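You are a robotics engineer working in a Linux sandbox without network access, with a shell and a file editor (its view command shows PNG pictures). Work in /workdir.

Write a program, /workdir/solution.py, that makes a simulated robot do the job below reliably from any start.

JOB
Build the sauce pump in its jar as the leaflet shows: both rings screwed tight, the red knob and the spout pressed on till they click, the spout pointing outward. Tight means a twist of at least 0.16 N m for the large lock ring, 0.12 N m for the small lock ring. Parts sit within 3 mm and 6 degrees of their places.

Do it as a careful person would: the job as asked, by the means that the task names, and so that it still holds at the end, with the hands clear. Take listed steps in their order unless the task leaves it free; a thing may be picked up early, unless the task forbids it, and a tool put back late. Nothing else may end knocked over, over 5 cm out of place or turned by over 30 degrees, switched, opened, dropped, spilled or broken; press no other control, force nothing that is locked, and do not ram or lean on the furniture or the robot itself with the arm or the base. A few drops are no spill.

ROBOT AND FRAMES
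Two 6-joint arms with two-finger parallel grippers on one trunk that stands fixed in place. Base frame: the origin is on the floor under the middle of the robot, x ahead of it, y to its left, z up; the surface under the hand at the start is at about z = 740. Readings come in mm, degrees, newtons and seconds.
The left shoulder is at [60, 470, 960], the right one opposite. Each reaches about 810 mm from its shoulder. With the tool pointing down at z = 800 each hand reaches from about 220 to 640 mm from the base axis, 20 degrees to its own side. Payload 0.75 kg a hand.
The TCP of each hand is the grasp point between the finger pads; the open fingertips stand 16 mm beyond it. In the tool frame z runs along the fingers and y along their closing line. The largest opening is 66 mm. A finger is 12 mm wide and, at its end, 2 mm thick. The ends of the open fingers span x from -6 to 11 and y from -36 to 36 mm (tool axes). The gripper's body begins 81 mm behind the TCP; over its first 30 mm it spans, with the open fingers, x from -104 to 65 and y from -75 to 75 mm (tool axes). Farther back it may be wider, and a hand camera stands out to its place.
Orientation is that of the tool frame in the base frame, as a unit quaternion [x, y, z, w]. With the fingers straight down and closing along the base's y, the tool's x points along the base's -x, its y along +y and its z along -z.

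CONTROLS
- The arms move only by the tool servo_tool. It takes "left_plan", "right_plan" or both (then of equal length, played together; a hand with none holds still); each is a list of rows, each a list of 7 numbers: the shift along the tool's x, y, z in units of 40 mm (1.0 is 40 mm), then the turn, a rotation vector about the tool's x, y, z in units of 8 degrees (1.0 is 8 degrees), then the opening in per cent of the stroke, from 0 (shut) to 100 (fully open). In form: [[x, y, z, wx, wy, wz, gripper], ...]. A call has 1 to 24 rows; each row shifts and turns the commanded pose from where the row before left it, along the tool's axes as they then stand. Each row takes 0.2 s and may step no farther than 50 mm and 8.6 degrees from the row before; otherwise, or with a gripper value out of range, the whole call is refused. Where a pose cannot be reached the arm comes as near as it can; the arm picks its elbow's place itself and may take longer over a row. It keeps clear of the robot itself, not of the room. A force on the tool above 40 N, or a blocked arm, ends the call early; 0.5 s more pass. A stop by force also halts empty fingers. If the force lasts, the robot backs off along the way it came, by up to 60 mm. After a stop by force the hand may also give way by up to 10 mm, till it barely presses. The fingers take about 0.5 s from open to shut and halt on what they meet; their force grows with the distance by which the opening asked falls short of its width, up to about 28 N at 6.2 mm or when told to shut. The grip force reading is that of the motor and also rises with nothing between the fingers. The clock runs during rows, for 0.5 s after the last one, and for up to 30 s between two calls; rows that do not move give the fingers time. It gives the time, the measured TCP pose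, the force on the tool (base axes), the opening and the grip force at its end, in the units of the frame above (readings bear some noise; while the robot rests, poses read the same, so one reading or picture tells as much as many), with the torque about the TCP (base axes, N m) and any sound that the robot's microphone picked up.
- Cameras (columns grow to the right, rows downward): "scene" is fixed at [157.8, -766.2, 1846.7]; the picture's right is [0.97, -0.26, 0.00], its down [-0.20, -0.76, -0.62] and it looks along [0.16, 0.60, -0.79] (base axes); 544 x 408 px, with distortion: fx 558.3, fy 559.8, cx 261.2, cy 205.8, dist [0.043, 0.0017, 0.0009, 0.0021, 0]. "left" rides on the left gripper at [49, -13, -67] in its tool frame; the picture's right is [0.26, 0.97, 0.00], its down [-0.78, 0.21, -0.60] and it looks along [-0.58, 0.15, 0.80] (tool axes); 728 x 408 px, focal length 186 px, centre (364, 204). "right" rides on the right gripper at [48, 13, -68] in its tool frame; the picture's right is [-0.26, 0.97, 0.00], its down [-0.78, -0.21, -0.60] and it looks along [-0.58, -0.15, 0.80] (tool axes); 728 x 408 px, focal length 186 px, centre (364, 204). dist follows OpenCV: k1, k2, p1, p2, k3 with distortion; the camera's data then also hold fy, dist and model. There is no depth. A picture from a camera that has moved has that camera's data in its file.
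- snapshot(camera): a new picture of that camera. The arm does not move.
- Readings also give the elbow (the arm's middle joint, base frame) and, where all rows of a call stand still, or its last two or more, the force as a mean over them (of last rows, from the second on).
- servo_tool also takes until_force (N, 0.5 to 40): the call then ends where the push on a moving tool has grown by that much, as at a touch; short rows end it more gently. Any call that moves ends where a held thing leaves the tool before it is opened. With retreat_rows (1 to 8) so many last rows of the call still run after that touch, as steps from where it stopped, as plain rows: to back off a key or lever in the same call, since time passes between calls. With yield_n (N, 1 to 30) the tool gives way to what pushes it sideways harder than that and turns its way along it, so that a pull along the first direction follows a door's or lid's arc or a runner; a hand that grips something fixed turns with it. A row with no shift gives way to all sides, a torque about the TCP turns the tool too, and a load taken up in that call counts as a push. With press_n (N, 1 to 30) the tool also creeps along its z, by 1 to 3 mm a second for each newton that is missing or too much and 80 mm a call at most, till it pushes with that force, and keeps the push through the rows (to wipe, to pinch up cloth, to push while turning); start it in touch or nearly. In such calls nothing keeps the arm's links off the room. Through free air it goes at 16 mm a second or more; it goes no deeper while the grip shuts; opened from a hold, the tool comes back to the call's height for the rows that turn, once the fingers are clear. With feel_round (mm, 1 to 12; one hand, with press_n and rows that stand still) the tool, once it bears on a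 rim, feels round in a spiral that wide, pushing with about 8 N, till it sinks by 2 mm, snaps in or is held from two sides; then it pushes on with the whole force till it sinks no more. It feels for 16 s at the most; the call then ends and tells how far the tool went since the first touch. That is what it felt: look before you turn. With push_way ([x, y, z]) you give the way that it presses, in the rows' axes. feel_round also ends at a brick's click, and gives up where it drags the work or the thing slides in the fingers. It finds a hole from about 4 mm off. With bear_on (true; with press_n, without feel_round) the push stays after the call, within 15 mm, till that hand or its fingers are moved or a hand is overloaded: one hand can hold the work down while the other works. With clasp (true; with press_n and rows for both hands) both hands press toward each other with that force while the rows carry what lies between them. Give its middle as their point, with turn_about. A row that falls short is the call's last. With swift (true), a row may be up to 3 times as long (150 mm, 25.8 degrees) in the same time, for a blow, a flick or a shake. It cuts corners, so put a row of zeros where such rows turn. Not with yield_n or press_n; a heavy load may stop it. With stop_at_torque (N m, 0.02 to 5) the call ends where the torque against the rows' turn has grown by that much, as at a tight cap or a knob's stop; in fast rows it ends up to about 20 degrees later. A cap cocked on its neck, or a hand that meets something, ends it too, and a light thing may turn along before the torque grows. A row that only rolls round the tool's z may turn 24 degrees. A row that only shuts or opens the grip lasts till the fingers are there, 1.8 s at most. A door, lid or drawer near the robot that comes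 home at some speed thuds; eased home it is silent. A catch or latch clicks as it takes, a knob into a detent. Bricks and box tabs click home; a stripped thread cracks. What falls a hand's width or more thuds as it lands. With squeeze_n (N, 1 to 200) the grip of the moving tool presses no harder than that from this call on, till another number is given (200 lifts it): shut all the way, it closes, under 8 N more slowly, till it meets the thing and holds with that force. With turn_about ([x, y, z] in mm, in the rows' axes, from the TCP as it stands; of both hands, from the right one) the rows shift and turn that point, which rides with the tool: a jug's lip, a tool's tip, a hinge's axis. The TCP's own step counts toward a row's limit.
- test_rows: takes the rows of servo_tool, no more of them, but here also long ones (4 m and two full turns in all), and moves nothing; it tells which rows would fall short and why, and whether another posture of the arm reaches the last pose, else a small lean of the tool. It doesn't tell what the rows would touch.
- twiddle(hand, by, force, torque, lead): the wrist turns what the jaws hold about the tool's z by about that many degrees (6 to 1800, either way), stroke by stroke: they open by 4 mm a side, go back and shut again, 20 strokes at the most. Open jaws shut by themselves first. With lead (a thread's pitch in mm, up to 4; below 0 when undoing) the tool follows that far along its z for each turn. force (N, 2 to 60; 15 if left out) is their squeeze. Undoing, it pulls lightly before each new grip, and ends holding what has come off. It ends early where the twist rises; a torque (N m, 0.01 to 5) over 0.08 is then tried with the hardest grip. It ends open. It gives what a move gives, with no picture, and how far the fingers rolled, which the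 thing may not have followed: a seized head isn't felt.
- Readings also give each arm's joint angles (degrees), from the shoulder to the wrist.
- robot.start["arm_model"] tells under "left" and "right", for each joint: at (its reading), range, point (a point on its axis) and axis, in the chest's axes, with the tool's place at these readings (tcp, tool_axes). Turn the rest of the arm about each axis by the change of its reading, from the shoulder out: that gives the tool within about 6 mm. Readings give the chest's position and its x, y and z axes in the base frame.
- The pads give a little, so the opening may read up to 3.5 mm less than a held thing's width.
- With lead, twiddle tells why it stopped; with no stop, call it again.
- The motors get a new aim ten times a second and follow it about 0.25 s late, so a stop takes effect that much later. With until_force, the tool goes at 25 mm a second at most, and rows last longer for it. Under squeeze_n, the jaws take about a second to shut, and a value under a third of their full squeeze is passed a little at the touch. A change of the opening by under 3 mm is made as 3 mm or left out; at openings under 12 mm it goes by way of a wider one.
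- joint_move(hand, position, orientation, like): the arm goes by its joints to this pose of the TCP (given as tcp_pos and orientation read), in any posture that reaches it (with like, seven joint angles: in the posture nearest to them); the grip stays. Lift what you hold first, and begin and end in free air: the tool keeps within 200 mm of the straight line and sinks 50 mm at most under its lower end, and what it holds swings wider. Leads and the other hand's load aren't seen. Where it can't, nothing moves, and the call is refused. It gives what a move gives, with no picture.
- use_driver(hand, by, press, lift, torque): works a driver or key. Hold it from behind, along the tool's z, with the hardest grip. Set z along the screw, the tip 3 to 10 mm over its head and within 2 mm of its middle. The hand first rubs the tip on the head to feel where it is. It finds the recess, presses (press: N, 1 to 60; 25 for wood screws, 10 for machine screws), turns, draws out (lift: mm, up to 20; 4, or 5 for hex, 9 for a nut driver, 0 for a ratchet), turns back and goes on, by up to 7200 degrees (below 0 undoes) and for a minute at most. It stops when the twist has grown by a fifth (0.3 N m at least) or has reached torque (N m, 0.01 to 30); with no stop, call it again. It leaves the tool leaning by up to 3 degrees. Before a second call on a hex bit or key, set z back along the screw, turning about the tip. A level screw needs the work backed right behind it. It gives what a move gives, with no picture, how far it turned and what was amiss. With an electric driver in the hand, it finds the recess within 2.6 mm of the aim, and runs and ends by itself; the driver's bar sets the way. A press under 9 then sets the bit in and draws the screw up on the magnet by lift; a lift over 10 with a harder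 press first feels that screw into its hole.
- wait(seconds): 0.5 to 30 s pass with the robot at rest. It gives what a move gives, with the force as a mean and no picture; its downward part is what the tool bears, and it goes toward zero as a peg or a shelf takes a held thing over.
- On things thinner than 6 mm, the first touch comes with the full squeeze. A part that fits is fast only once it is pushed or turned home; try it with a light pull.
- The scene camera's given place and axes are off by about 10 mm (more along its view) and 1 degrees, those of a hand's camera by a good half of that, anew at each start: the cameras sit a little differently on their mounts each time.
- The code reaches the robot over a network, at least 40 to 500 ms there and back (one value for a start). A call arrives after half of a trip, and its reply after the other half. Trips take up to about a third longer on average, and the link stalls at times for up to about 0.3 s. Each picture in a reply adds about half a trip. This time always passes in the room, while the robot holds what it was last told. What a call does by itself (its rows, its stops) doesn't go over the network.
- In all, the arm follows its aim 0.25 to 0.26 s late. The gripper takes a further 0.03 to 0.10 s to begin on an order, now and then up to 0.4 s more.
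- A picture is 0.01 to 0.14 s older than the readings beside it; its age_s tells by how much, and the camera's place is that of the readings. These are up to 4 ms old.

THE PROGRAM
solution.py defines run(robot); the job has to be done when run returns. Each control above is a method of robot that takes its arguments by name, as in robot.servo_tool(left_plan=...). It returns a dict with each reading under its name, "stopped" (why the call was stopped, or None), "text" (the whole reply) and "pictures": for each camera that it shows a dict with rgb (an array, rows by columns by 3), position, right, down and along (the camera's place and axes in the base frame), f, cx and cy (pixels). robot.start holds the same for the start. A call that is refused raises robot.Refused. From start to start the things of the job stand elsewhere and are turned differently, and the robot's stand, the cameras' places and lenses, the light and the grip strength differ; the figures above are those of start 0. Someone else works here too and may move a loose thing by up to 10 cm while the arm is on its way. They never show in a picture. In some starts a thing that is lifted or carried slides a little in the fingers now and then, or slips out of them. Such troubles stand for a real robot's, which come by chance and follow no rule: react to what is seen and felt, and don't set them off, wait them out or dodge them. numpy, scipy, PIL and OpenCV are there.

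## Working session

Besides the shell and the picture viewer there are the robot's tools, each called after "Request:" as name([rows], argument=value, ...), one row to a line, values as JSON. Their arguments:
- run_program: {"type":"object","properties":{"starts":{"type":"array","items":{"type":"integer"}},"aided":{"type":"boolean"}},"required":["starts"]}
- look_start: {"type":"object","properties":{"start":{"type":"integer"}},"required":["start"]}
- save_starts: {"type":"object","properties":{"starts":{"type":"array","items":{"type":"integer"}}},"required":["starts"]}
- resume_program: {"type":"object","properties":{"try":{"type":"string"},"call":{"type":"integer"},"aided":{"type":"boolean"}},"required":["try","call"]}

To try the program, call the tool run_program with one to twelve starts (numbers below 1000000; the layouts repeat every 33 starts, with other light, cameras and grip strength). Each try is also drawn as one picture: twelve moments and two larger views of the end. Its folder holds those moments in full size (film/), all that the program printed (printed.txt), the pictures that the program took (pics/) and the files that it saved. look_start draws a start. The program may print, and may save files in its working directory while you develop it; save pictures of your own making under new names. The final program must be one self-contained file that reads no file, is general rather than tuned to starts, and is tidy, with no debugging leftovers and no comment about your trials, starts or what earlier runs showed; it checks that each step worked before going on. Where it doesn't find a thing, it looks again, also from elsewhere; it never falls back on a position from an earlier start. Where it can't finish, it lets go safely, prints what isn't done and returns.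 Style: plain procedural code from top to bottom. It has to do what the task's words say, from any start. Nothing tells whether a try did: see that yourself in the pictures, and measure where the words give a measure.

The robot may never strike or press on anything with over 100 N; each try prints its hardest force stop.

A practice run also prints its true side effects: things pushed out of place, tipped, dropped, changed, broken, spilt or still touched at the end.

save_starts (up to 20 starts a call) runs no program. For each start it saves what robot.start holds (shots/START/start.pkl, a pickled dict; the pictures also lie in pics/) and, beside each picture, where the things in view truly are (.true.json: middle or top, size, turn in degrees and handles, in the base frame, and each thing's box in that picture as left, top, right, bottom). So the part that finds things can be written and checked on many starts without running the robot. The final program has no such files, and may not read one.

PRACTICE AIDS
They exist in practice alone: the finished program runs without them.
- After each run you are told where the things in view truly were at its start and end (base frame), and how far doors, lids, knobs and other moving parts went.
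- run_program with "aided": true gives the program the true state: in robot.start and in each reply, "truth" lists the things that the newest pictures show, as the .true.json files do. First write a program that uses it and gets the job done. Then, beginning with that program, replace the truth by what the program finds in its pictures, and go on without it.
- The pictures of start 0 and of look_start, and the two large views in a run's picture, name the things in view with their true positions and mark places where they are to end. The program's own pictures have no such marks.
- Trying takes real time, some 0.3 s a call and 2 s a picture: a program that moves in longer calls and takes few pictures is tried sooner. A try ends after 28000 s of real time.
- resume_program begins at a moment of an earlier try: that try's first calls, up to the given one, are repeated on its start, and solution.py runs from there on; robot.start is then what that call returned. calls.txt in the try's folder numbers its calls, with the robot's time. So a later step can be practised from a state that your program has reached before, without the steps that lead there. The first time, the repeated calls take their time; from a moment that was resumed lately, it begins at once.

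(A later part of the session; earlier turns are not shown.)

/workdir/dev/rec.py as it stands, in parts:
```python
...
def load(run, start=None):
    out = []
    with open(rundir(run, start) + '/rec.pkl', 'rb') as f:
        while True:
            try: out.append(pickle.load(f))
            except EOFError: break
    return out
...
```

```bash
cd /workdir; sed -n 330,580p src/i_build.py
```

```text
def stroke(hand, name, arc, free):
    """Turns a ring by up to the arc and rolls back open; returns how far it turned and whether it took the full twist."""
    before, middle, tight = arms[hand]["joints"][5], true_pose(hand)[:3, 3], False
    if abs(set_opening(hand, 0, squeeze_n=20) - GRIPS[name][1]) > 5:
        raise RuntimeError("the %s is not between the fingers" % name)
    stopped = roll_to_stop(hand, name, arc, free)
    log('   stroke %.0f' % np.degrees(arms[hand]["joints"][5] - before), stopped and 'stopped', 'moment', state["reply"][hand + "_moment"], arms[hand]["force"], arms[hand]["width"]); say_truth(name, 'jar')  #dev
    if stopped:
        set_opening(hand, 0, squeeze_n=200)
    for count in range(16 if stopped else 0):
        # Fingers that slip on a tight ring walk the hand off it.
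        if tight or np.linalg.norm((true_pose(hand)[:3, 3] - middle)[:2]) > 4:
            break
        roll(hand, 1.5, 1)
        log('   more %.1f' % np.degrees(arms[hand]["joints"][5] - before), state["reply"][hand + "_moment"], true_pose(hand)[:3, 3] - middle)  #dev
        tight = twist_on(hand) > TIGHT[name] + max(0.15 - 0.01 * count, 0.095)
    turned = np.degrees(arms[hand]["joints"][5] - before)
    set_opening(hand, GRIPS[name][1] + 10)
    if np.linalg.norm((true_pose(hand)[:3, 3] - middle)[:2]) > 2.5:
        back_off(hand, 28)
    roll(hand, -turned, 23)
    return turned, tight


def screw(name):
    """Turns a ring down stroke by stroke until it takes well over the twist that counts as tight."""
    opening, height, rise = {"large ring": (57, 142, 85), "small ring": (43, 133, 45)}[name]
    hand = nearest_hand(places[name][:3, 3])
    start, arc = free_arc(hand, name, station_of(name, height)[:3, 3], opening)
    TAG[0] = 'screw ' + name; log('SCREW', name, hand, arc)  #dev
    if arc < 40:
        raise RuntimeError("there is no room to turn the %s" % name)
    make_way(hand)
    arms[hand]["opening"] = opening
    go(hand, raised(hand, start, start[2, 3] + rise))
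    move(hand, shifted(start, 35 * UP), stride=15)
    refit_pump([look(hand)], 2)
    start[:3, 3] = station_of(name, height)[:3, 3]
    total, stops, free = 0, 0, 980
    for _ in range(1300 // arc + 6):
        settle(hand, start, 0 * UP, 1.3, (20, 6) if true_pose(hand)[2, 3] > start[2, 3] + 15 else ())
        turned, tight = stroke(hand, name, arc, np.clip(free - total, 0, arc))
        total, stops, free = total + turned, stops + 1 if tight else 0, free if turned > arc - 10 else 0
        # A stop that comes before the thread can have ended is tried once more.
        if stops >= (2 if total < 900 else 1):
            break
    back_off(hand, rise)
    places[name] = seat_of(name)
    log('   total %.0f' % total)  #dev
    down = seen_on_pump(name, two_views(hand)) and sits(name, 4.7)
    places[name] = seat_of(name)
    if not stops or not (down or total > 900):
        raise RuntimeError("the %s does not get tight" % name)


def take_on_pump(name, hold, poses):
    """Grips a part on the pump from above, so that it can be brought into each of the poses; returns the hand."""
    height, width, headings = hold
    points, ways = obstacles(name), []
    for hand in HANDS:
        for heading, lean in [(heading, lean) for heading in headings for lean in (0, 12, -12, 24, -24)]:
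            grasp = grasp_at([0, 0, height], pointing(heading, lean))
            cost = max(pose_cost(hand, pose @ grasp, hover_rise(name, poses[0], grasp) - 8, width + 14, points) for pose in poses)
            unbroken = all(abs(np.diff([readings_for(hand, pose @ grasp)[5] for pose in poses])) < 1)
            ways.append((cost + abs(lean) / 8 if unbroken else np.inf, hand, grasp))
    cost, hand, grasp = min(ways, key=lambda way: way[0])
    TAG[0] = 'press ' + name; log('PRESS', name, hand, cost, ps(poses[0] @ grasp))  #dev
    if cost == np.inf:
        state["leeway"] += 2
        raise RuntimeError("the %s cannot be taken from above" % name)
    make_way(hand)
    rise, arms[hand]["opening"] = hover_rise(name, poses[0], grasp) - 6, min(width + 27, STROKE)
    go(hand, shifted(places[name] @ grasp, rise * UP))
    views = [look(hand)]
    refit_pump(views, 2)
    refit(name, views, [1, 1, 1.5, 0.03, 0.03, 0.01 * (name == "spout")])
    settle(hand, places[name] @ grasp, within=0.8, heights=(0.65 * rise, 0.33 * rise, 5))
    grip(hand, name, grasp, width)
    refit_load(hand, look(hand))
    return hand


def leave_on_pump(hand, name):
    let_go(hand)
    places[name] = seat_of(name, yaw_on_pump(places[name]))
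    seen_on_pump(name, two_views(hand))


def outward_turn():
    """The poses through which the spout turns in its tube till it points outward."""
    yaw = yaw_on_pump(places["spout"])
    return [station_of("spout", height_of("spout"), part) for part in np.linspace(yaw, 0, int(abs(yaw) / 0.25) + 2)]


def turn_outward():
    """Turns the loose spout till it is seen to point outward; once it has clicked it turns no more."""
    for limit in (1.6, 2.2, 3, 4):
        if abs(yaw_on_pump(places["spout"])) < np.radians(limit):
            return
        hand = take_on_pump("spout", SPOUT_COLLAR, outward_turn())
        move(hand, *(tool_for(hand, pose) for pose in outward_turn()[1:]), stride=8, force=-2 * UP)
        leave_on_pump(hand, "spout")
    raise RuntimeError("the spout does not point outward")


def press_on(name):
    """Takes the loose spout or knob from above and presses it on."""
    if name not in state["clicked"]:
        if name == "spout":
            turn_outward()
        hand = take_on_pump(name, PRESSED[name], [station_of(name, height_of(name), yaw_on_pump(places[name]))])
        press_home(hand)
        leave_on_pump(hand, name)
    if name not in state["clicked"]:
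        raise RuntimeError("the %s has not clicked" % name)


# ---------------------------------------------------------------- after a mishap

def put_aside(hand):
    """Sets the load down on a free spot: the right way up if that can be done, else as it hangs."""
    name, points = arms[hand]["load"], obstacles()
    for lying in (bench_rests(name), [lowered(name, places[name][:3, :3])]):
        for poses in islice(free_spots(name, lying), 40):
            costs = [putting_cost(hand, name, tool_for(hand, pose), 4, arms[hand]["span"], points) for pose in poses]
            if min(costs) < np.inf:
                return set_down(hand, poses[np.argmin(costs)])
    raise RuntimeError("there is no place to set the %s down" % name)


def free_hands():
    """Sets down what the hands still hold, and draws them back."""
    for hand in HANDS:
        arm, name = arms[hand], arms[hand]["load"]
        if name and name not in built:
            set_opening(hand, 0)
            if in_fingers(hand):
                lift_clear(hand)
                refit_load(hand, look(hand))
                put_aside(hand)
            else:
                lose(name)
        arm["load"] = None
        if not arm["opening"]:
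            set_opening(hand, arm["width"] + 11, rows=2)
        if room(hand, true_pose(hand), arm["width"], obstacles()) < 20 or true_pose(hand)[2, 3] < state["table"] + 150:
            back_off(hand, 70)


def find_jar_again():
    """Finds the jar where it was or near there; what is in it has gone along."""
    jar, point, (shape, _) = places["jar"], middle_of("jar"), pump_shape("lid")
    views, random = views_round(point, 260 if built else 165), np.random.default_rng(0)
    guesses = [level_like(jar, pose) @ inverse(jar) @ pump_frame()
               for _, pose in [(0, jar), *locate("jar", scan_round(views, point))[:3]]]
    best, found = 0, pump_frame()
    for count in range(len(guesses) + 16):
        frame = guesses[count] if count < len(guesses) else found @ upright(*random.normal(0, [8, 8, 0, 0.15]))
        correction, share, _ = fit_edges(shape, [frame] * len(views), views, [4, 4, 1, 0, 0, 0.05], list(places), 14)
        if share > best:
            best, found = share, frame @ correction
            log('   JAR AGAIN %d %.2f' % (count, share), ps(found))  #dev
    say_truth("jar")  #dev
    shift_pump(found @ inverse(pump_frame()))
    state["pump shares"] = [0.22]


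def find_again(name, last):
    """Finds a thing that has gone astray; a part that was last over its place may have dropped into it."""
    if "jar" in places and name == list(STEPS)[len(built)] and np.linalg.norm((seat_of(name) - last)[:2, 3]) < 50:
        places[name] = seat_of(name, yaw_on_pump(last))
        if (seen_inside(name) if name in ENCLOSED else seen_on_pump(name, views_round(middle_of(name), 165))) and sits(name, 12):
            return
        del places[name]
    search(name, middle_of(name, last))


def persist(step, *arguments):
    """Does a step; after a mishap it frees the hands, finds what has gone astray and starts the step over."""
    for attempt in range(6):
        try:
            if attempt:
                free_hands()
            if attempt and "jar" in places:
                find_jar_again()
            for name, last in list(state["lost"].items()):
                find_again(name, last)
                del state["lost"][name]
            return step(*arguments)
        except (RuntimeError, state["robot"].Refused) as trouble:
            print(trouble)
            log('TROUBLE', trouble)  #dev
    raise RuntimeError("too many mishaps")


# ---------------------------------------------------------------- the job

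def look_round(robot):
    """Calibrates the hand cameras and finds the parts, the mat and what else stands on it."""
    start_arms(robot)
    views = [view_of(hand, robot.start["pictures"][hand]) for hand in HANDS] + survey(FIRST_SURVEY)
    if calibrate(views) < 600:
        views += survey(FIRST_SURVEY[::-1])
        calibrate(views)
    views += survey(SECOND_SURVEY)
    guesses = find_parts(views)
    state["table"] = np.median([pose[2, 3] for name, pose in places.items() if name != "spout"])
    if "spout" in places:
        bed_down("spout")
    find_clutter(views)
    state["lost"] = {name: pose for name, pose in guesses.items() if name != "drying block"}
    if state["lost"]:
        persist(find_clutter, views)
    state["open mat"] = cKDTree(state["free cells"])
    for name in places: log('FOUND', name, ps(places[name])); say_truth(name)  #dev
    checkpoint('survey')  #dev


def run(robot):
    start_afresh()
    to_do = list(STEPS)
    try:
        look_round(robot)
        for name in STEPS:
            persist(place, name)
            if name in TIGHT:
                persist(screw, name)
            if name in PRESSED:
                persist(press_on, name)
            to_do.remove(name)
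            checkpoint(name)  #dev
    except Exception as trouble:
        log(_tb.format_exc())  #dev
        print("Stopped (%s). Not fitted: %s." % (trouble, ", ".join(to_do)))
        for _ in range(2):
            with suppress(Exception):
                free_hands()
    for hand in HANDS:
        with suppress(Exception):
            go(hand, home_pose(hand))
    if "spout" in state["clicked"] and abs(yaw_on_pump(places["spout"])) > np.radians(6):
        print("The spout has clicked on askew: it does not point straight outward.")
    elif not to_do:
        print("The pump is built.")
```

```bash
cd /workdir; cat > dev/tile.py <<'E'
import sys, glob, cv2, numpy as np
run=sys.argv[1]; cols=int(sys.argv[2]); ims=[]
for n in sys.argv[3:]:
    f=glob.glob('/workdir/runs/%s/pics/%03d_*.png'%(run,int(n)))[0]
    im=cv2.resize(cv2.imread(f),(1456//cols, 816//cols), interpolation=cv2.INTER_AREA); cv2.putText(im,f.split('/')[-1][:-4],(4,14),0,0.5,(255,255,0),1); ims.append(im)
while len(ims)%cols: ims.append(ims[0]*0)
cv2.imwrite('/workdir/tmp/o.png',np.vstack([np.hstack(ims[i:i+cols]) for i in range(0,len(ims),cols)]))
E
python3 dev/tile.py 057_start267 3 585 587 593 596 598 607 611 613 620 623 625 637 642 644 650; cp tmp/o.png tmp/o1.png; python3 dev/tile.py 057_start270 2 701 710 713 716; for n in 585 587 593 596 598 607 611 613 620 623 625 637 642 644 650 657; do echo $n $(cut -c1-45 runs/057_start267/pics/${n}_*.json); done
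```

```text
585 {"position": [334.1, -179.6, 844.0], "right":
587 {"position": [338.5, -180.1, 839.5], "right":
593 {"position": [338.5, -176.8, 841.6], "right":
596 {"position": [246.6, -7.4, 1056.4], "right":
598 {"position": [232.5, -19.8, 1040.1], "right":
607 {"position": [228.3, -26.0, 1018.6], "right":
611 {"position": [242.3, -117.4, 864.1], "right":
613 {"position": [242.4, -117.6, 859.4], "right":
620 {"position": [238.7, -119.1, 861.2], "right":
623 {"position": [282.3, 2.3, 1080.1], "right": [
625 {"position": [303.4, -0.6, 1070.3], "right":
637 {"position": [300.1, 1.5, 1047.2], "right": [
642 {"position": [284.8, -194.3, 884.7], "right":
644 {"position": [286.4, -192.2, 876.3], "right":
650 {"position": [287.1, -191.4, 868.3], "right":
657 {"position": [195.2, 200.4, 1053.5], "right":
```

View /workdir/tmp/o1.png

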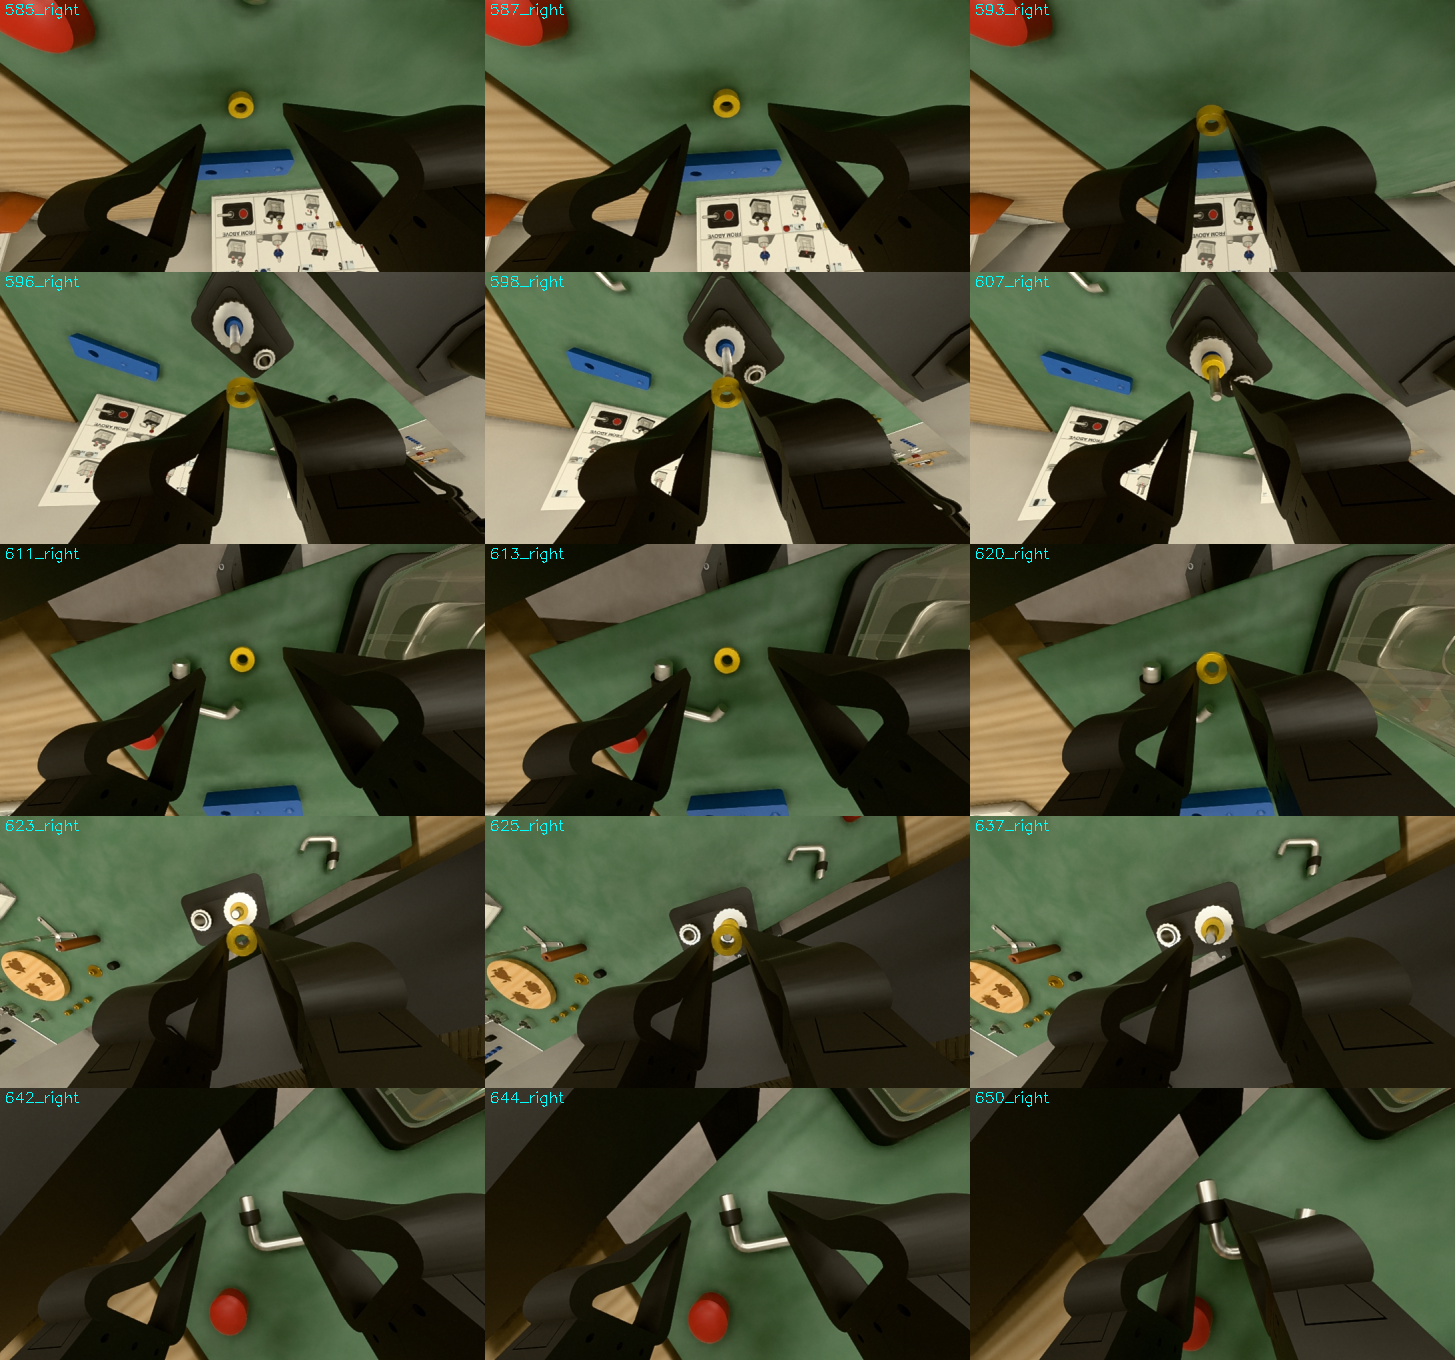

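View /workdir/tmp/o.png

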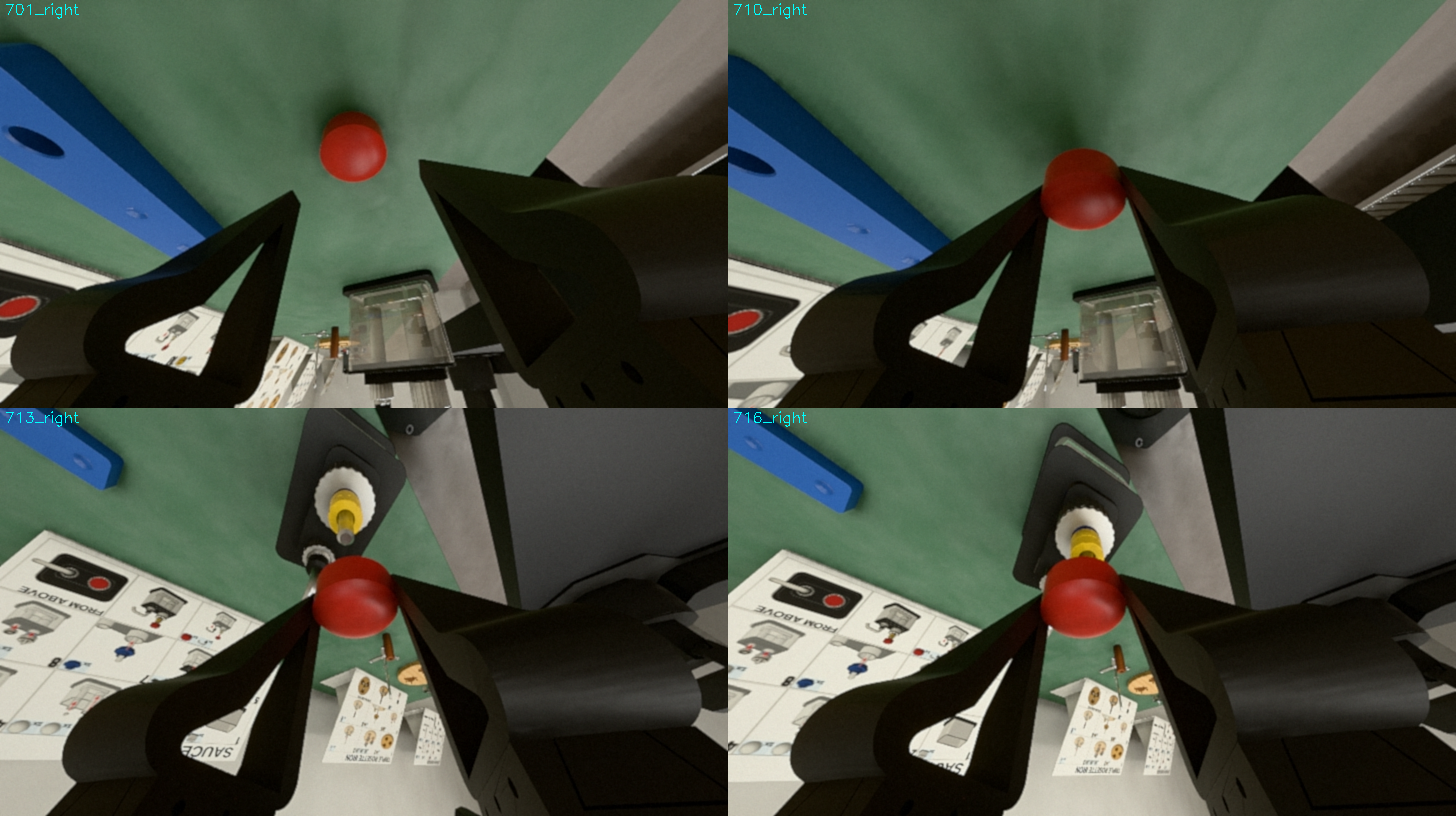

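```bash
cd /workdir; python3 - <<'E'
import glob,json
fs=sorted(glob.glob('runs/057_start267/pics/*.json'), key=lambda f:int(f.split('/')[-1].split('_')[0]))
prev=0
out=[]
for f in fs:
    n=int(f.split('/')[-1].split('_')[0])
    if n>640 and n-prev>=5: out.append('%d%s(+%d)%s'%(n,f.split('_')[-1][0],n-prev,[int(v) for v in json.load(open(f))['position']]))
    prev=n
print(' '.join(out))
E
python3 dev/tile.py 057_start267 3 657 659 661 663 667 669 671 673 676
```

```text
650r(+6)[287, -191, 868] 657l(+7)[195, 200, 1053] 685l(+7)[232, -91, 825] 692l(+7)[191, 200, 1060]
```

```bash
cd /workdir; cat src/g_hand.py
```

```text
# ---------------------------------------------------------------- checking by sight

def refit(name, views, spread, sweep=14):
    """Corrects the place of a part from pictures; returns the share of its edges that were found."""
    correction, share, _ = fit_edges(SHAPES[name], [places[name]] * len(views), views, spread, [name], sweep)
    places[name] = places[name] @ correction
    log('   refit', name, ps(places[name]), 'moved', correction[:3, 3], 'share %.2f n %d' % (share, _))  #dev
    return share


def refit_load(hand, view, first=False):
    """Corrects how the load sits between the fingers: they may shift it as they shut, and it may sink or swing in them."""
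    arm, name = arms[hand], arms[hand]["load"]
    across, pose = view["tool"][:3, 1], view["tool"] @ arm["grip"]
    ahead = unit(np.cross(across, UP))
    frame = inverse(pose) @ make_pose(apply(view["tool"], PAD), np.column_stack([ahead, across, np.cross(ahead, across)]))
    spread = [1.5, 0.7, 0.4, 0.015, 0.04, 0.02] if first else [0.3, 0.3, 1.5, 0.01, 0.03, 0.01]
    correction, share, count = fit_edges(SHAPES[name], [pose], [view], spread, [name], 14, frame)
    hold = apply(pose, SHAPES[name]["corners"])[:, 2].max() - apply(view["tool"], PAD)[2]
    slips, best = [(sunk, 0) for sunk in np.arange(4, min(hold + 6, 27), 3.5)], 1.25 * share + 0.04
    if share < 0.75 * arm["share"] or first and name in WEIGHTS:
        slips += [(sunk, swing) for sunk in (0, 7) for swing in (-0.3, -0.15, 0.15, 0.3)]
    mark = ''  #dev
    for sunk, swing in slips if name not in ENCLOSED else []:
        slip = nudge(frame, [0, 0, -sunk, 0, swing, 0])
        spread = [0.3, 0.3, 1.5, 0.01, 0.05 if swing else 0.012, 0.01]
        found, score, points = fit_edges(SHAPES[name], [pose @ slip], [view], spread, [name], 10, frame)
        score *= min((points + 10) / (count + 1), 1) * (0.92 if swing else 1)
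        if score > best:
            correction, share, best = slip @ found, score, score
            mark = '-'  #dev
    c = inverse(frame) @ correction @ frame  #dev
    log('   in hand', name, c[:3, 3], np.degrees(Rotation.from_matrix(c[:3, :3]).as_rotvec()), 'share %s%.2f n %d' % (mark, share, count))  #dev
    arm.update(grip=arm["grip"] @ correction, share=share)
    places[name] = true_pose(hand) @ arm["grip"]
    view["things"][name] = places[name], SHAPES[name]["solids"]


def distance_from(name, pose):
    corners = SHAPES[name]["corners"]
    return np.linalg.norm(apply(places[name], corners) - apply(pose, corners), axis=1).max()


def sighted(hand, name):
    """Looks at a part; returns how far it was from its known place, endless if it is not seen near there."""
    before, view = places[name], look(hand)
    share, colour = refit(name, [view], resting_spread(name, 4, 0.7)), match(name, view)
    log('   sighted', name, 'share %.2f colour %.2f' % (share, colour)); say_truth(name)  #dev
    if share < (0.2 if colour > 0.55 or before[2, 3] > state["table"] + 100 else 0.38):
        places[name] = before
        return np.inf
    return distance_from(name, before)


def nearest_hand(point):
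    return min(HANDS, key=lambda hand: np.linalg.norm(point - arms[hand]["shoulder"]))


def view_from(hand, point, height, heading, lean):
    """Takes a picture from over the point, or from as near to that as there is room."""
    points = obstacles()
    for more in range(0, 130, 20):
        pose = raised(hand, make_pose([*point[:2], state["table"]], pointing(heading, lean)), state["table"] + height + more)
        if room(hand, pose, STROKE, points) > 25:
            break
    arms[hand]["opening"] = STROKE
    go(hand, pose)
    return look(hand)


def views_round(point, height):
    """Pictures of a point from several sides."""
    hand = nearest_hand(point)
    outward = unit((point - arms[hand]["shoulder"]) * [1, 1, 0])
    heading = np.degrees(np.arctan2(outward[1], outward[0]))
    make_way(hand)
    return [view_from(hand, point - back * outward + aside * np.cross(UP, outward), height, heading + swing, 15)
            for back, aside, swing in ((110, 0, 0), (50, 70, -35), (50, -70, 35), (0, 0, 0))]


def scan_round(views, point):
    return make_scan(views, point[0] + [-140, 140], point[1] + [-140, 140])


def best_near(name, point, height):
    """Looks closely all round a point; returns the likeliest place of the thing there, as (score, pose)."""
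    found = locate(name, scan_round(views_round(point, height), point))[0]
    log('   found', found[0], ps(found[1])); say_truth(name)  #dev
    return found


def search(name, last, height=165):
    """Finds a thing that is not where it was thought to be: close to that point at first, then all over the bench."""
    TAG[0] = 'search ' + name; log('SEARCH', name, last)  #dev
    found, views, tried = [best_near(name, last, height)], [], []
    if found[0][0] < 0.17:
        for hand, side in zip(HANDS, (1, -1)):
            make_way(hand)
            views += [view_from(hand, [x, side * y], max(z, height), -side * heading, lean)
                      for x, y, z, heading, lean, _ in FIRST_SURVEY]
        for _, guess in locate(name, make_scan(views, *BENCH)):
            point = middle_of(name, guess)
            if found[-1][0] < 0.17 and len(tried) < 3 and all(np.linalg.norm(point - other) > 70 for other in tried):
                log('   guess', _, ps(guess))  #dev
                tried.append(point)
                found.append(best_near(name, point, height))
    score, pose = max(found, key=lambda item: item[0])
    if score < 0.1:
        if name in places and name != "jar":
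            lose(name)
        raise RuntimeError("the %s is not to be seen" % name)
    places[name] = pose
    bed_down(name)


# ---------------------------------------------------------------- taking and setting down

def reach_for(hand, name, grasp, opening):
    """Brings the open fingers round a part; False if it has moved and the grasp has to be chosen anew."""
    rise, planned = hover_rise(name, places[name], grasp), places[name]
    make_way(hand)
    arms[hand]["opening"] = STROKE
    go(hand, shifted(planned @ grasp, rise * UP))
    for k in range(4):
        moved = sighted(hand, name)
        if moved == np.inf:
            search(name, middle_of(name))
        if distance_from(name, planned) > 14:
            return False
        if moved == np.inf:
            make_way(hand)
            go(hand, shifted(places[name] @ grasp, rise * UP))
        if moved == np.inf or k and moved < 2.5:
            arms[hand]["opening"] = min(opening, STROKE)
            settle(hand, places[name] @ grasp, within=1.2, heights=(rise - 18, 5))
            return True
        move(hand, shifted(places[name] @ grasp, (rise - 8) * UP), stride=12)
    return False


def back_off(hand, height):
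    """Draws the open fingers back along themselves, then up."""
    pose = true_pose(hand) @ make_pose([0, 0, -min(height, 45 if lean_of(true_pose(hand)) > 45 else 0)])
    move(hand, pose, raised(hand, pose, true_pose(hand)[2, 3] + height), stride=15)
    renew_command(hand)


def in_fingers(hand):
    return arms[hand]["load"] and -4.5 < arms[hand]["width"] - arms[hand]["span"] < 3


def holds(hand):
    if not in_fingers(hand):
        raise RuntimeError("the %s is not in the fingers" % arms[hand]["load"])


def grip(hand, name, grasp, width):
    set_opening(hand, 0, squeeze_n=200)
    held = inverse(true_pose(hand)) @ places[name]
    arms[hand].update(load=name, span=width, share=0, grip=shifted(held, [0, -apply(held @ grasp, PAD)[1], 0]))
    log('   width', arms[hand]["width"], state["reply"][hand + "_finger_force"])  #dev
    holds(hand)


def lift_clear(hand):
    """Lifts the load straight up, off whatever it stands in or on."""
    name = arms[hand]["load"]
    corners, points = apply(places[name], SHAPES[name]["corners"]), obstacles()
    below = cKDTree(apply(places[name], skin(name))[:, :2]).query(points[:, :2])[0] < 5
    rise = points[below, 2].max(initial=0) + 14 - corners[:, 2].min()
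    move(hand, raised(hand, true_pose(hand), true_pose(hand)[2, 3] + max(rise, 26)), stride=12)


def pick(name, way):
    """Takes a part in the planned way; False if it has moved and the way has to be planned anew."""
    hand = way["hand"]
    TAG[0] = 'pick ' + name; log('PICK', name, hand, 'cost %.1f' % way["cost"], ps(places[name] @ way["grasp"]), way["pull"])  #dev
    if not reach_for(hand, name, way["grasp"], way["width"] + 12):
        return False
    grip(hand, name, way["grasp"], way["width"])
    if way["pull"].any():
        move(hand, shifted(true_pose(hand), way["pull"]), stride=5, force=3 * UP)
        log('   pulled', ps(places[name]), arms[hand]["force"]); say_truth(name)  #dev
    lift_clear(hand)
    holds(hand)
    refit_load(hand, look(hand), True)
    return True


def tool_for(hand, pose):
    return pose @ inverse(arms[hand]["grip"])


def let_go(hand):
    set_opening(hand, arms[hand]["width"] + 11, rows=2)
    name, arms[hand]["load"] = arms[hand]["load"], None
    back_off(hand, max(apply(places[name], SHAPES[name]["corners"])[:, 2].max() - true_pose(hand)[2, 3], 0) + 40)


def lose(name):
    state["lost"][name] = places.pop(name)
    state["fallen"].add(name)


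def set_down(hand, goal):
    name = arms[hand]["load"]
    TAG[0] = 'park ' + name; log('PARK', name, ps(goal))  #dev
    go(hand, tool_for(hand, shifted(goal, 24 * UP)))
    holds(hand)
    refit_load(hand, look(hand))
    for height in (13, 5):
        move(hand, tool_for(hand, shifted(goal, height * UP)), stride=10)
    move(hand, tool_for(hand, shifted(goal, -UP)), stride=5, force=-UP)
    log('   set', ps(places[name]), arms[hand]["force"])  #dev
    let_go(hand)
    places[name] = make_pose([*places[name][:2, 3], goal[2, 3]], goal[:3, :3])
    bed_down(name)
    if sighted(hand, name) == np.inf:
        lose(name)
        raise RuntimeError("the %s is not where it was set down" % name)


def shoulder_distances(points):
    return np.array([np.linalg.norm((points - arms[hand]["shoulder"])[..., :2], axis=-1) for hand in HANDS])


def loose_neighbours(name, within):
    others = [other for other in GRIPS if other in places and other != name and other not in built]
    gaps = {other: gap(apply(inverse(places[name]), apply(places[other], skin(other))), SHAPES[name]["bulk"]) for other in others}
    return sorted((other for other in others if gaps[other] < within), key=gaps.get)


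def uppermost(name):
    """The part itself or, if one lies on it, that one."""
    return next((other for other in loose_neighbours(name, 2)
                 if other in ROUND and places[other][2, 3] > places[name][2, 3] + 5), name)


def free_spots(name, lying, keep_out=(), between=False):
    """Lists of poses for the part lying so on the open mat, the best spot first; if asked, between both hands."""
    spots = make_scan([], (240, 620), (-480, 480), 15)["grid"].reshape(-1, 3)
    points = np.vstack([obstacles(name), *keep_out])
    tall = points[points[:, 2] > state["table"] + 70]
    free, roomy = (cKDTree(cloud[:, :2]).query(spots[:, :2])[0] for cloud in (points, tall))
    free -= np.ptp(apply(lying[0], SHAPES[name]["corners"])[:, :2], axis=0).min() / 2
    reach = shoulder_distances(spots).max(0) if between else shoulder_distances(spots).min(0)
    cost = 40 / free.clip(1, 60) + 250 / roomy.clip(1, 130) + (reach / 560) ** 8 + (260 / reach) ** 6
    cost += np.linalg.norm(spots - places[name][:3, 3], axis=1) / 250 + 12 / mat_margin(spots).clip(1, 60)
    cost[(free < 13) | (reach > 700) | (mat_margin(spots) < 15)] = np.inf
    flat = points[points[:, 2] < state["table"] + 140] * [1, 1, 0] + (state["table"] + 8) * UP
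    while cost.min() < np.inf:
        spot = spots[cost.argmin()]
        poses = [shifted(pose, spot - middle_of(name, pose) * [1, 1, 0]) for rest in lying for pose in turns_of(rest)]
        poses = [pose for pose in poses if gap(apply(inverse(pose), flat), SHAPES[name]["bulk"]) > 12]
        poses = [pose for pose in poses if mat_margin(apply(pose, SHAPES[name]["corners"])).min() > 4]
        cost[np.linalg.norm(spots - spot, axis=1) < (45 if poses else 20)] = np.inf
        if poses:
            yield poses


def parking_way(name, lying, keep_out, between, onward):
    """A way to a free spot from which the part can go on as the onward task asks or, with none, can be taken by each hand."""
    best = {"cost": np.inf}
    for count, poses in enumerate(islice(free_spots(name, lying, keep_out, between), 12)):
        if name == "spout" and abs(places[name][2, 1]) > 0.9:
            poses = [pose for pose in poses if pose[2, 1] * places[name][2, 1] > 0]
        task = task_for(name, poses, 4)
        way = plan(task, places[name]) if poses else best
        if way["cost"] < best["cost"] and (onward or between):
            tolls = [plan(onward, pose)["cost"] if onward
                     else sum(plan(task_for(name, [pose], 4, [hand]), pose)["cost"] for hand in HANDS)
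                     for pose in poses[:1 if name in ROUND else None]]
            way = plan(task, places[name], np.array(tolls))
        best = min(best, way, key=lambda found: found["cost"])
        if best["cost"] < (30 if onward or between else 18) + 4 * count:
            break
    return best


def park(name, keep_out=(), between=False, onward=None):
    """Moves a part to a free spot, if asked between both hands; False if there is no way to."""
    for _ in range(4):
        way = parking_way(name, bench_rests(name), keep_out, between, onward)
        if way["cost"] == np.inf and name in state["fallen"] and not (between or onward):
            way = parking_way(name, [lowered(name, places[name][:3, :3])], keep_out, between, onward)
        if way["cost"] == np.inf:
            break
        if pick(name, way):
            set_down(way["hand"], way["goal"])
            return True
    return False
```

```bash
cd /workdir; python3 dev/tile.py 057_start267 3 657 659 663 667 673 676 678 685 692; cat src/d_move.py; awk '$1>=600 && $1<=645' runs/057_start267/calls.txt | awk '{printf "%s:%s:%s ", $1,$2,substr($4,1,5)}'
```

```text
# ---------------------------------------------------------------- moving

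# Friction holds each joint back by about this much, whichever way it turns.
PLAY = np.radians([0.1, 0.68, 0.34, 0.14, 0.15, 0.14])
# The joints sag by this much more for each 100 mm that the wrist is farther out.
SAG = np.radians([0, -0.3, 0.26, 0, -0.15, 0])
STIFFNESS = np.array([72e3, 255e3, 280e3, 48e3, 75e3, 20e3])


def start_arms(robot):
    state["robot"] = robot
    for hand in HANDS:
        pose = read_pose(robot.start, hand)
        mount = inverse(pose) @ camera_pose(robot.start["pictures"][hand])
        shoulder = np.add(robot.start["arm_model"][hand]["point"][1], robot.start["chest position"])
        arms[hand].update({"shoulder": shoulder, "base": np.zeros(3), "offsets": np.zeros(6), "mount": mount,
                           "given mount": mount, "command": pose, "opening": STROKE, "way": np.zeros(6),
                           "lag": np.radians([0, -0.8, -0.3, 0, 0, 0]), "unsure": True, "load": None, "grip": None})
    take_readings(robot.start)
    state["view"] = view_of("left", robot.start["pictures"]["left"])


def take_readings(reply):
    for hand in HANDS:
        arm = arms[hand]
        arm["joints"] = joints_for(hand, read_pose(reply, hand))
        arm["width"] = reply[hand + "_grip_width"]
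        arm["force"] = np.array(reply[hand + "_wrist_force"])
        if arm["load"]:
            places[arm["load"]] = true_pose(hand) @ arm["grip"]
            if any(sound in str(reply.get("heard")) for sound in ("snap", "click")):
                state["clicked"].add(arm["load"])
    state["reply"] = reply
    return reply


def forget_command(hand):
    """After a stop, or a call that steers by itself, the command lies only about at the measured pose."""
    arms[hand].update(command=forward(hand, arms[hand]["joints"] + arms[hand]["lag"] / 2), unsure=True)


def renew_command(hand):
    """Rows are steps from the commanded pose; where that is not known exactly, a move by the joints sets it."""
    arm = arms[hand]
    if arm["unsure"]:
        pose = forward(hand, arm["joints"] + arm["lag"])
        with suppress(state["robot"].Refused):
            reply = state["robot"].joint_move(hand=hand, position=pose[:3, 3].tolist(),
                                              orientation=Rotation.from_matrix(pose[:3, :3]).as_quat().tolist(),
                                              like=state["reply"][hand + "_joint angles"])
            arm.update(command=pose, unsure=bool(take_readings(reply)["stopped"]))


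def rows_through(hand, poses):
    rows, last = [], arms[hand]["command"]
    for pose in poses:
        step = inverse(last) @ pose
        spin = Rotation.from_matrix(step[:3, :3]).as_rotvec()
        widest = 23 if abs(step[:3, 3]).max() < 1e-6 and abs(spin[:2]).max() < 1e-6 else 8.3
        count = int(max(np.linalg.norm(step[:3, 3]) / 48, np.degrees(np.linalg.norm(spin)) / widest)) + 1
        for k in range(count):
            shift = Rotation.from_rotvec(-spin * k / count).apply(step[:3, 3] / count)
            rows.append([*(shift / 40).round(8).tolist(), *(np.degrees(spin) / 8 / count).round(8).tolist(),
                         float(100 * arms[hand]["opening"] / STROKE)])
        last = pose
    return rows


def send(commands, **options):
    """Plays commanded poses, {hand: [pose, ...]}; returns why the robot stopped, or None."""
    rows = {hand: rows_through(hand, poses) for hand, poses in commands.items()}
    length = max(map(len, rows.values()))
    for own in rows.values():
        own += [[0.0] * 6 + own[-1][6:]] * (length - len(own))
    for first in range(0, length, 24):
        plans = {hand + "_plan": own[first:first + 24] for hand, own in rows.items()}
        reply = take_readings(state["robot"].servo_tool(**plans, **options))
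        if reply["stopped"] or "out of reach" in reply["text"]:
            for hand in commands:
                forget_command(hand)
            return reply["stopped"] or "out of reach"
    for hand, poses in commands.items():
        arms[hand]["command"] = poses[-1]
    return None


def joints_along(hand, start, goal, stride):
    """Joint readings on the straight way from one true pose to another; the wrist rolls within its range."""
    first, last = readings_for(hand, start), readings_for(hand, goal)
    swing = np.degrees(np.arccos(np.clip(start[:3, 2] @ goal[:3, 2], -1, 1)))
    twist = np.degrees(abs(wrap(last[0] - first[0]) - last[5] + first[5]))
    count = int(max(np.linalg.norm(goal[:3, 3] - start[:3, 3]) / stride, np.hypot(swing, twist) / 7.5)) + 1
    path = []
    for share in np.arange(1, count + 1) / count:
        blend = start + share * (goal - start)
        joints = readings_for(hand, make_pose(blend[:3, 3], np.outer(unit(blend[:3, 2]), UP)))
        joints[5] = first[5] + share * (last[5] - first[5])
        path.append(joints)
    return path


def commands_along(hand, goals, stride, force):
    """Commanded poses that lead each joint by its sag, its friction and its share of the force to be exerted."""
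    arm, commands = arms[hand], []
    before, start = arm["joints"], true_pose(hand)
    for goal in goals:
        for joints in joints_along(hand, start, goal, stride):
            moving = abs(joints - before) > np.radians([0.03, 0.04, 0.05, 0.1, 0.1, 0.2])
            arm["way"] = np.where(moving, np.sign(joints - before), arm["way"])
            before = np.where(moving, joints, before)
            work = np.array([apply(forward(hand, joints + step), PAD) @ force for step in [np.zeros(6), *(1e-4 * np.eye(6))]])
            strain = (work[1:] - work[0]) / 1e-4 / STIFFNESS
            arm["way"] = np.where((abs(strain) > PLAY / 2) & ~(moving & any(force[:2])), np.sign(strain), arm["way"])
            out = UPPER_ARM * np.sin(joints[1] + ELBOW_OFFSET) + FOREARM * np.sin(joints[1] + joints[2])
            led = joints + arm["lag"] + SAG * (out - 450) / 100 + arm["way"] * PLAY + strain
            led[2] = max(led[2], ELBOW_OFFSET + 0.12)
            commands.append(forward(hand, led))
        start = goal
    return commands


def move_both(goals, stride=40.0, force=None):
    """Moves the hands through true poses, {hand: [pose, ...]}: in touch with a force, or in free air, learning their sag."""
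    commands = {hand: commands_along(hand, poses, stride, 0 * UP if force is None else force) for hand, poses in goals.items()}
    ends = {hand: readings_for(hand, poses[-1]) for hand, poses in goals.items()}
    stopped = send({hand: poses + poses[-1:] for hand, poses in commands.items()})
    if force is not None or stopped == "out of reach":
        return stopped
    if stopped:
        raise RuntimeError(stopped)
    # An arm that is still far from its goal may be swinging, and gets a moment more.
    if any(abs(end - arms[hand]["joints"])[1:3].max() > 0.03 for hand, end in ends.items()):
        send({hand: poses[-1:] * 2 for hand, poses in commands.items()})
    for hand, end in ends.items():
        miss = np.clip(end - arms[hand]["joints"], -0.02, 0.02)
        arms[hand]["lag"] = np.clip(arms[hand]["lag"] + 0.7 * miss, -0.035, 0.035)
    return None


def move(hand, *goals, **options):
    return move_both({hand: goals}, **options)


def aim_at(hand, goal, tip):
    """The goal or, where the tool already stands almost so, its present pose moved to bring the tip there."""
    pose = true_pose(hand)
    if Rotation.from_matrix(pose[:3, :3].T @ goal[:3, :3]).magnitude() > np.radians(0.8):
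        return goal
    return shifted(pose, apply(goal, tip) - apply(pose, tip))


def settle(hand, goal, tip=PAD, within=0.7, heights=()):
    """Comes down by way of the heights over the goal, till a point of the tool rests where the goal has it."""
    for height in (*heights, 0):
        move(hand, aim_at(hand, shifted(goal, height * UP), tip), stride=12)
    for count in range(4):
        miss = apply(goal, tip) - apply(true_pose(hand), tip)
        if count and np.linalg.norm(miss) > 9:
            raise RuntimeError("the %s hand does not get to its place" % hand)
        if np.hypot(*miss[:2]) < within and abs(miss[2]) < 1.6 or move(hand, aim_at(hand, goal, tip), stride=12):
            break
    log('      settled', count, apply(true_pose(hand), tip) - apply(goal, tip))  #dev


def set_opening(hand, opening, rows=1, **options):
    arms[hand]["opening"] = float(np.clip(opening, 0, STROKE))
    send({hand: [arms[hand]["command"]] * rows}, **options)
    return arms[hand]["width"]


def roll(hand, angle, step, **options):
    """Rolls the hand about its own axis, by so many degrees a row."""
    angles = np.linspace(0, np.radians(angle), int(np.ceil(abs(angle) / step)) + 1)[1:]
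    return send({hand: [arms[hand]["command"] @ upright(0, 0, 0, part) for part in angles]}, **options)


def view_of(hand, picture):
    rotation = camera_pose(picture)[:3, :3] @ arms[hand]["given mount"][:3, :3].T
    joints = joints_for(hand, make_pose(state["reply"][hand + "_tcp_pos"], rotation))
    return place_view({"hand": hand, "rgb": np.asarray(picture["rgb"]), "f": picture["f"], "joints": joints,
                       "centre": np.array([picture["cx"], picture["cy"]]) - 0.5, "width": arms[hand]["width"],
                       "things": {name: (pose, SHAPES[name]["solids"]) for name, pose in places.items()}})


def look(hand):
    return view_of(hand, state["robot"].snapshot(camera=hand)["pictures"][hand])


# Hand poses of a look round: x, y to the hand's own side, height, heading toward the middle, lean, roll.
FIRST_SURVEY = [(300, 110, 230, 0, 0, 0), (380, 110, 210, 10, 35, 0), (450, 150, 200, 70, 10, 0), (450, 230, 200, -10, 20, 0),
                (440, 330, 230, 50, 30, 0), (490, 440, 200, 10, 25, 0), (330, 430, 210, -20, 10, 0),
                (290, 290, 220, 20, 30, 0), (380, 220, 240, -60, 10, 0)]
SECOND_SURVEY = [(330, 120, 195, 40, 10, 100), (510, 90, 200, 40, 35, 120), (550, 250, 200, 25, 25, 120),
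                 (540, 400, 200, 10, 15, 120), (380, 400, 195, 0, 0, 100), (300, 260, 195, 20, 0, 60)]


def survey(stations):
    """Both hands pass the stations on their own sides, half a round apart, and take pictures."""
    views = []
    for hand in HANDS:
        renew_command(hand)
    for k in range(len(stations)):
        goals = {}
        for hand, side, ahead in (("left", 1, len(stations) // 2), ("right", -1, 0)):
            x, y, height, heading, lean, spin = stations[(k + ahead) % len(stations)]
            goals[hand] = [make_pose([x, side * y, state["table"] + height], pointing(-side * heading, lean, side * spin))]
        move_both(goals)
        views += [look(hand) for hand in HANDS]
    return views
600:1035.3:servo 601:1036.9:servo 602:1037.2:snaps 603:1041.0:servo 604:1042.1:servo 605:1043.5:servo 606:1044.6:joint 607:1046.8:servo 608:1049.8:servo 609:1050.0:snaps 610:1052.4:servo 611:1052.6:snaps 612:1056.0:servo 613:1056.3:snaps 614:1058.8:servo 615:1059.0:snaps 616:1065.3:servo 617:1067.9:servo 618:1068.2:snaps 619:1070.6:servo 620:1070.9:snaps 621:1074.4:servo 622:1074.7:snaps 623:1077.2:servo 624:1077.6:snaps 625:1087.5:servo 626:1093.2:servo 627:1093.4:snaps 628:1094.8:servo 629:1095.1:snaps 630:1096.5:servo 631:1097.9:servo 632:1098.8:servo 633:1099.9:servo 634:1101.3:servo 635:1102.9:servo 636:1103.1:snaps 637:1104.5:joint 638:1107.4:servo 639:1108.4:servo 640:1109.8:servo 641:1110.8:joint 642:1113.9:servo 643:1114.2:snaps 644:1116.8:servo 645:1117.0:snaps 
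```

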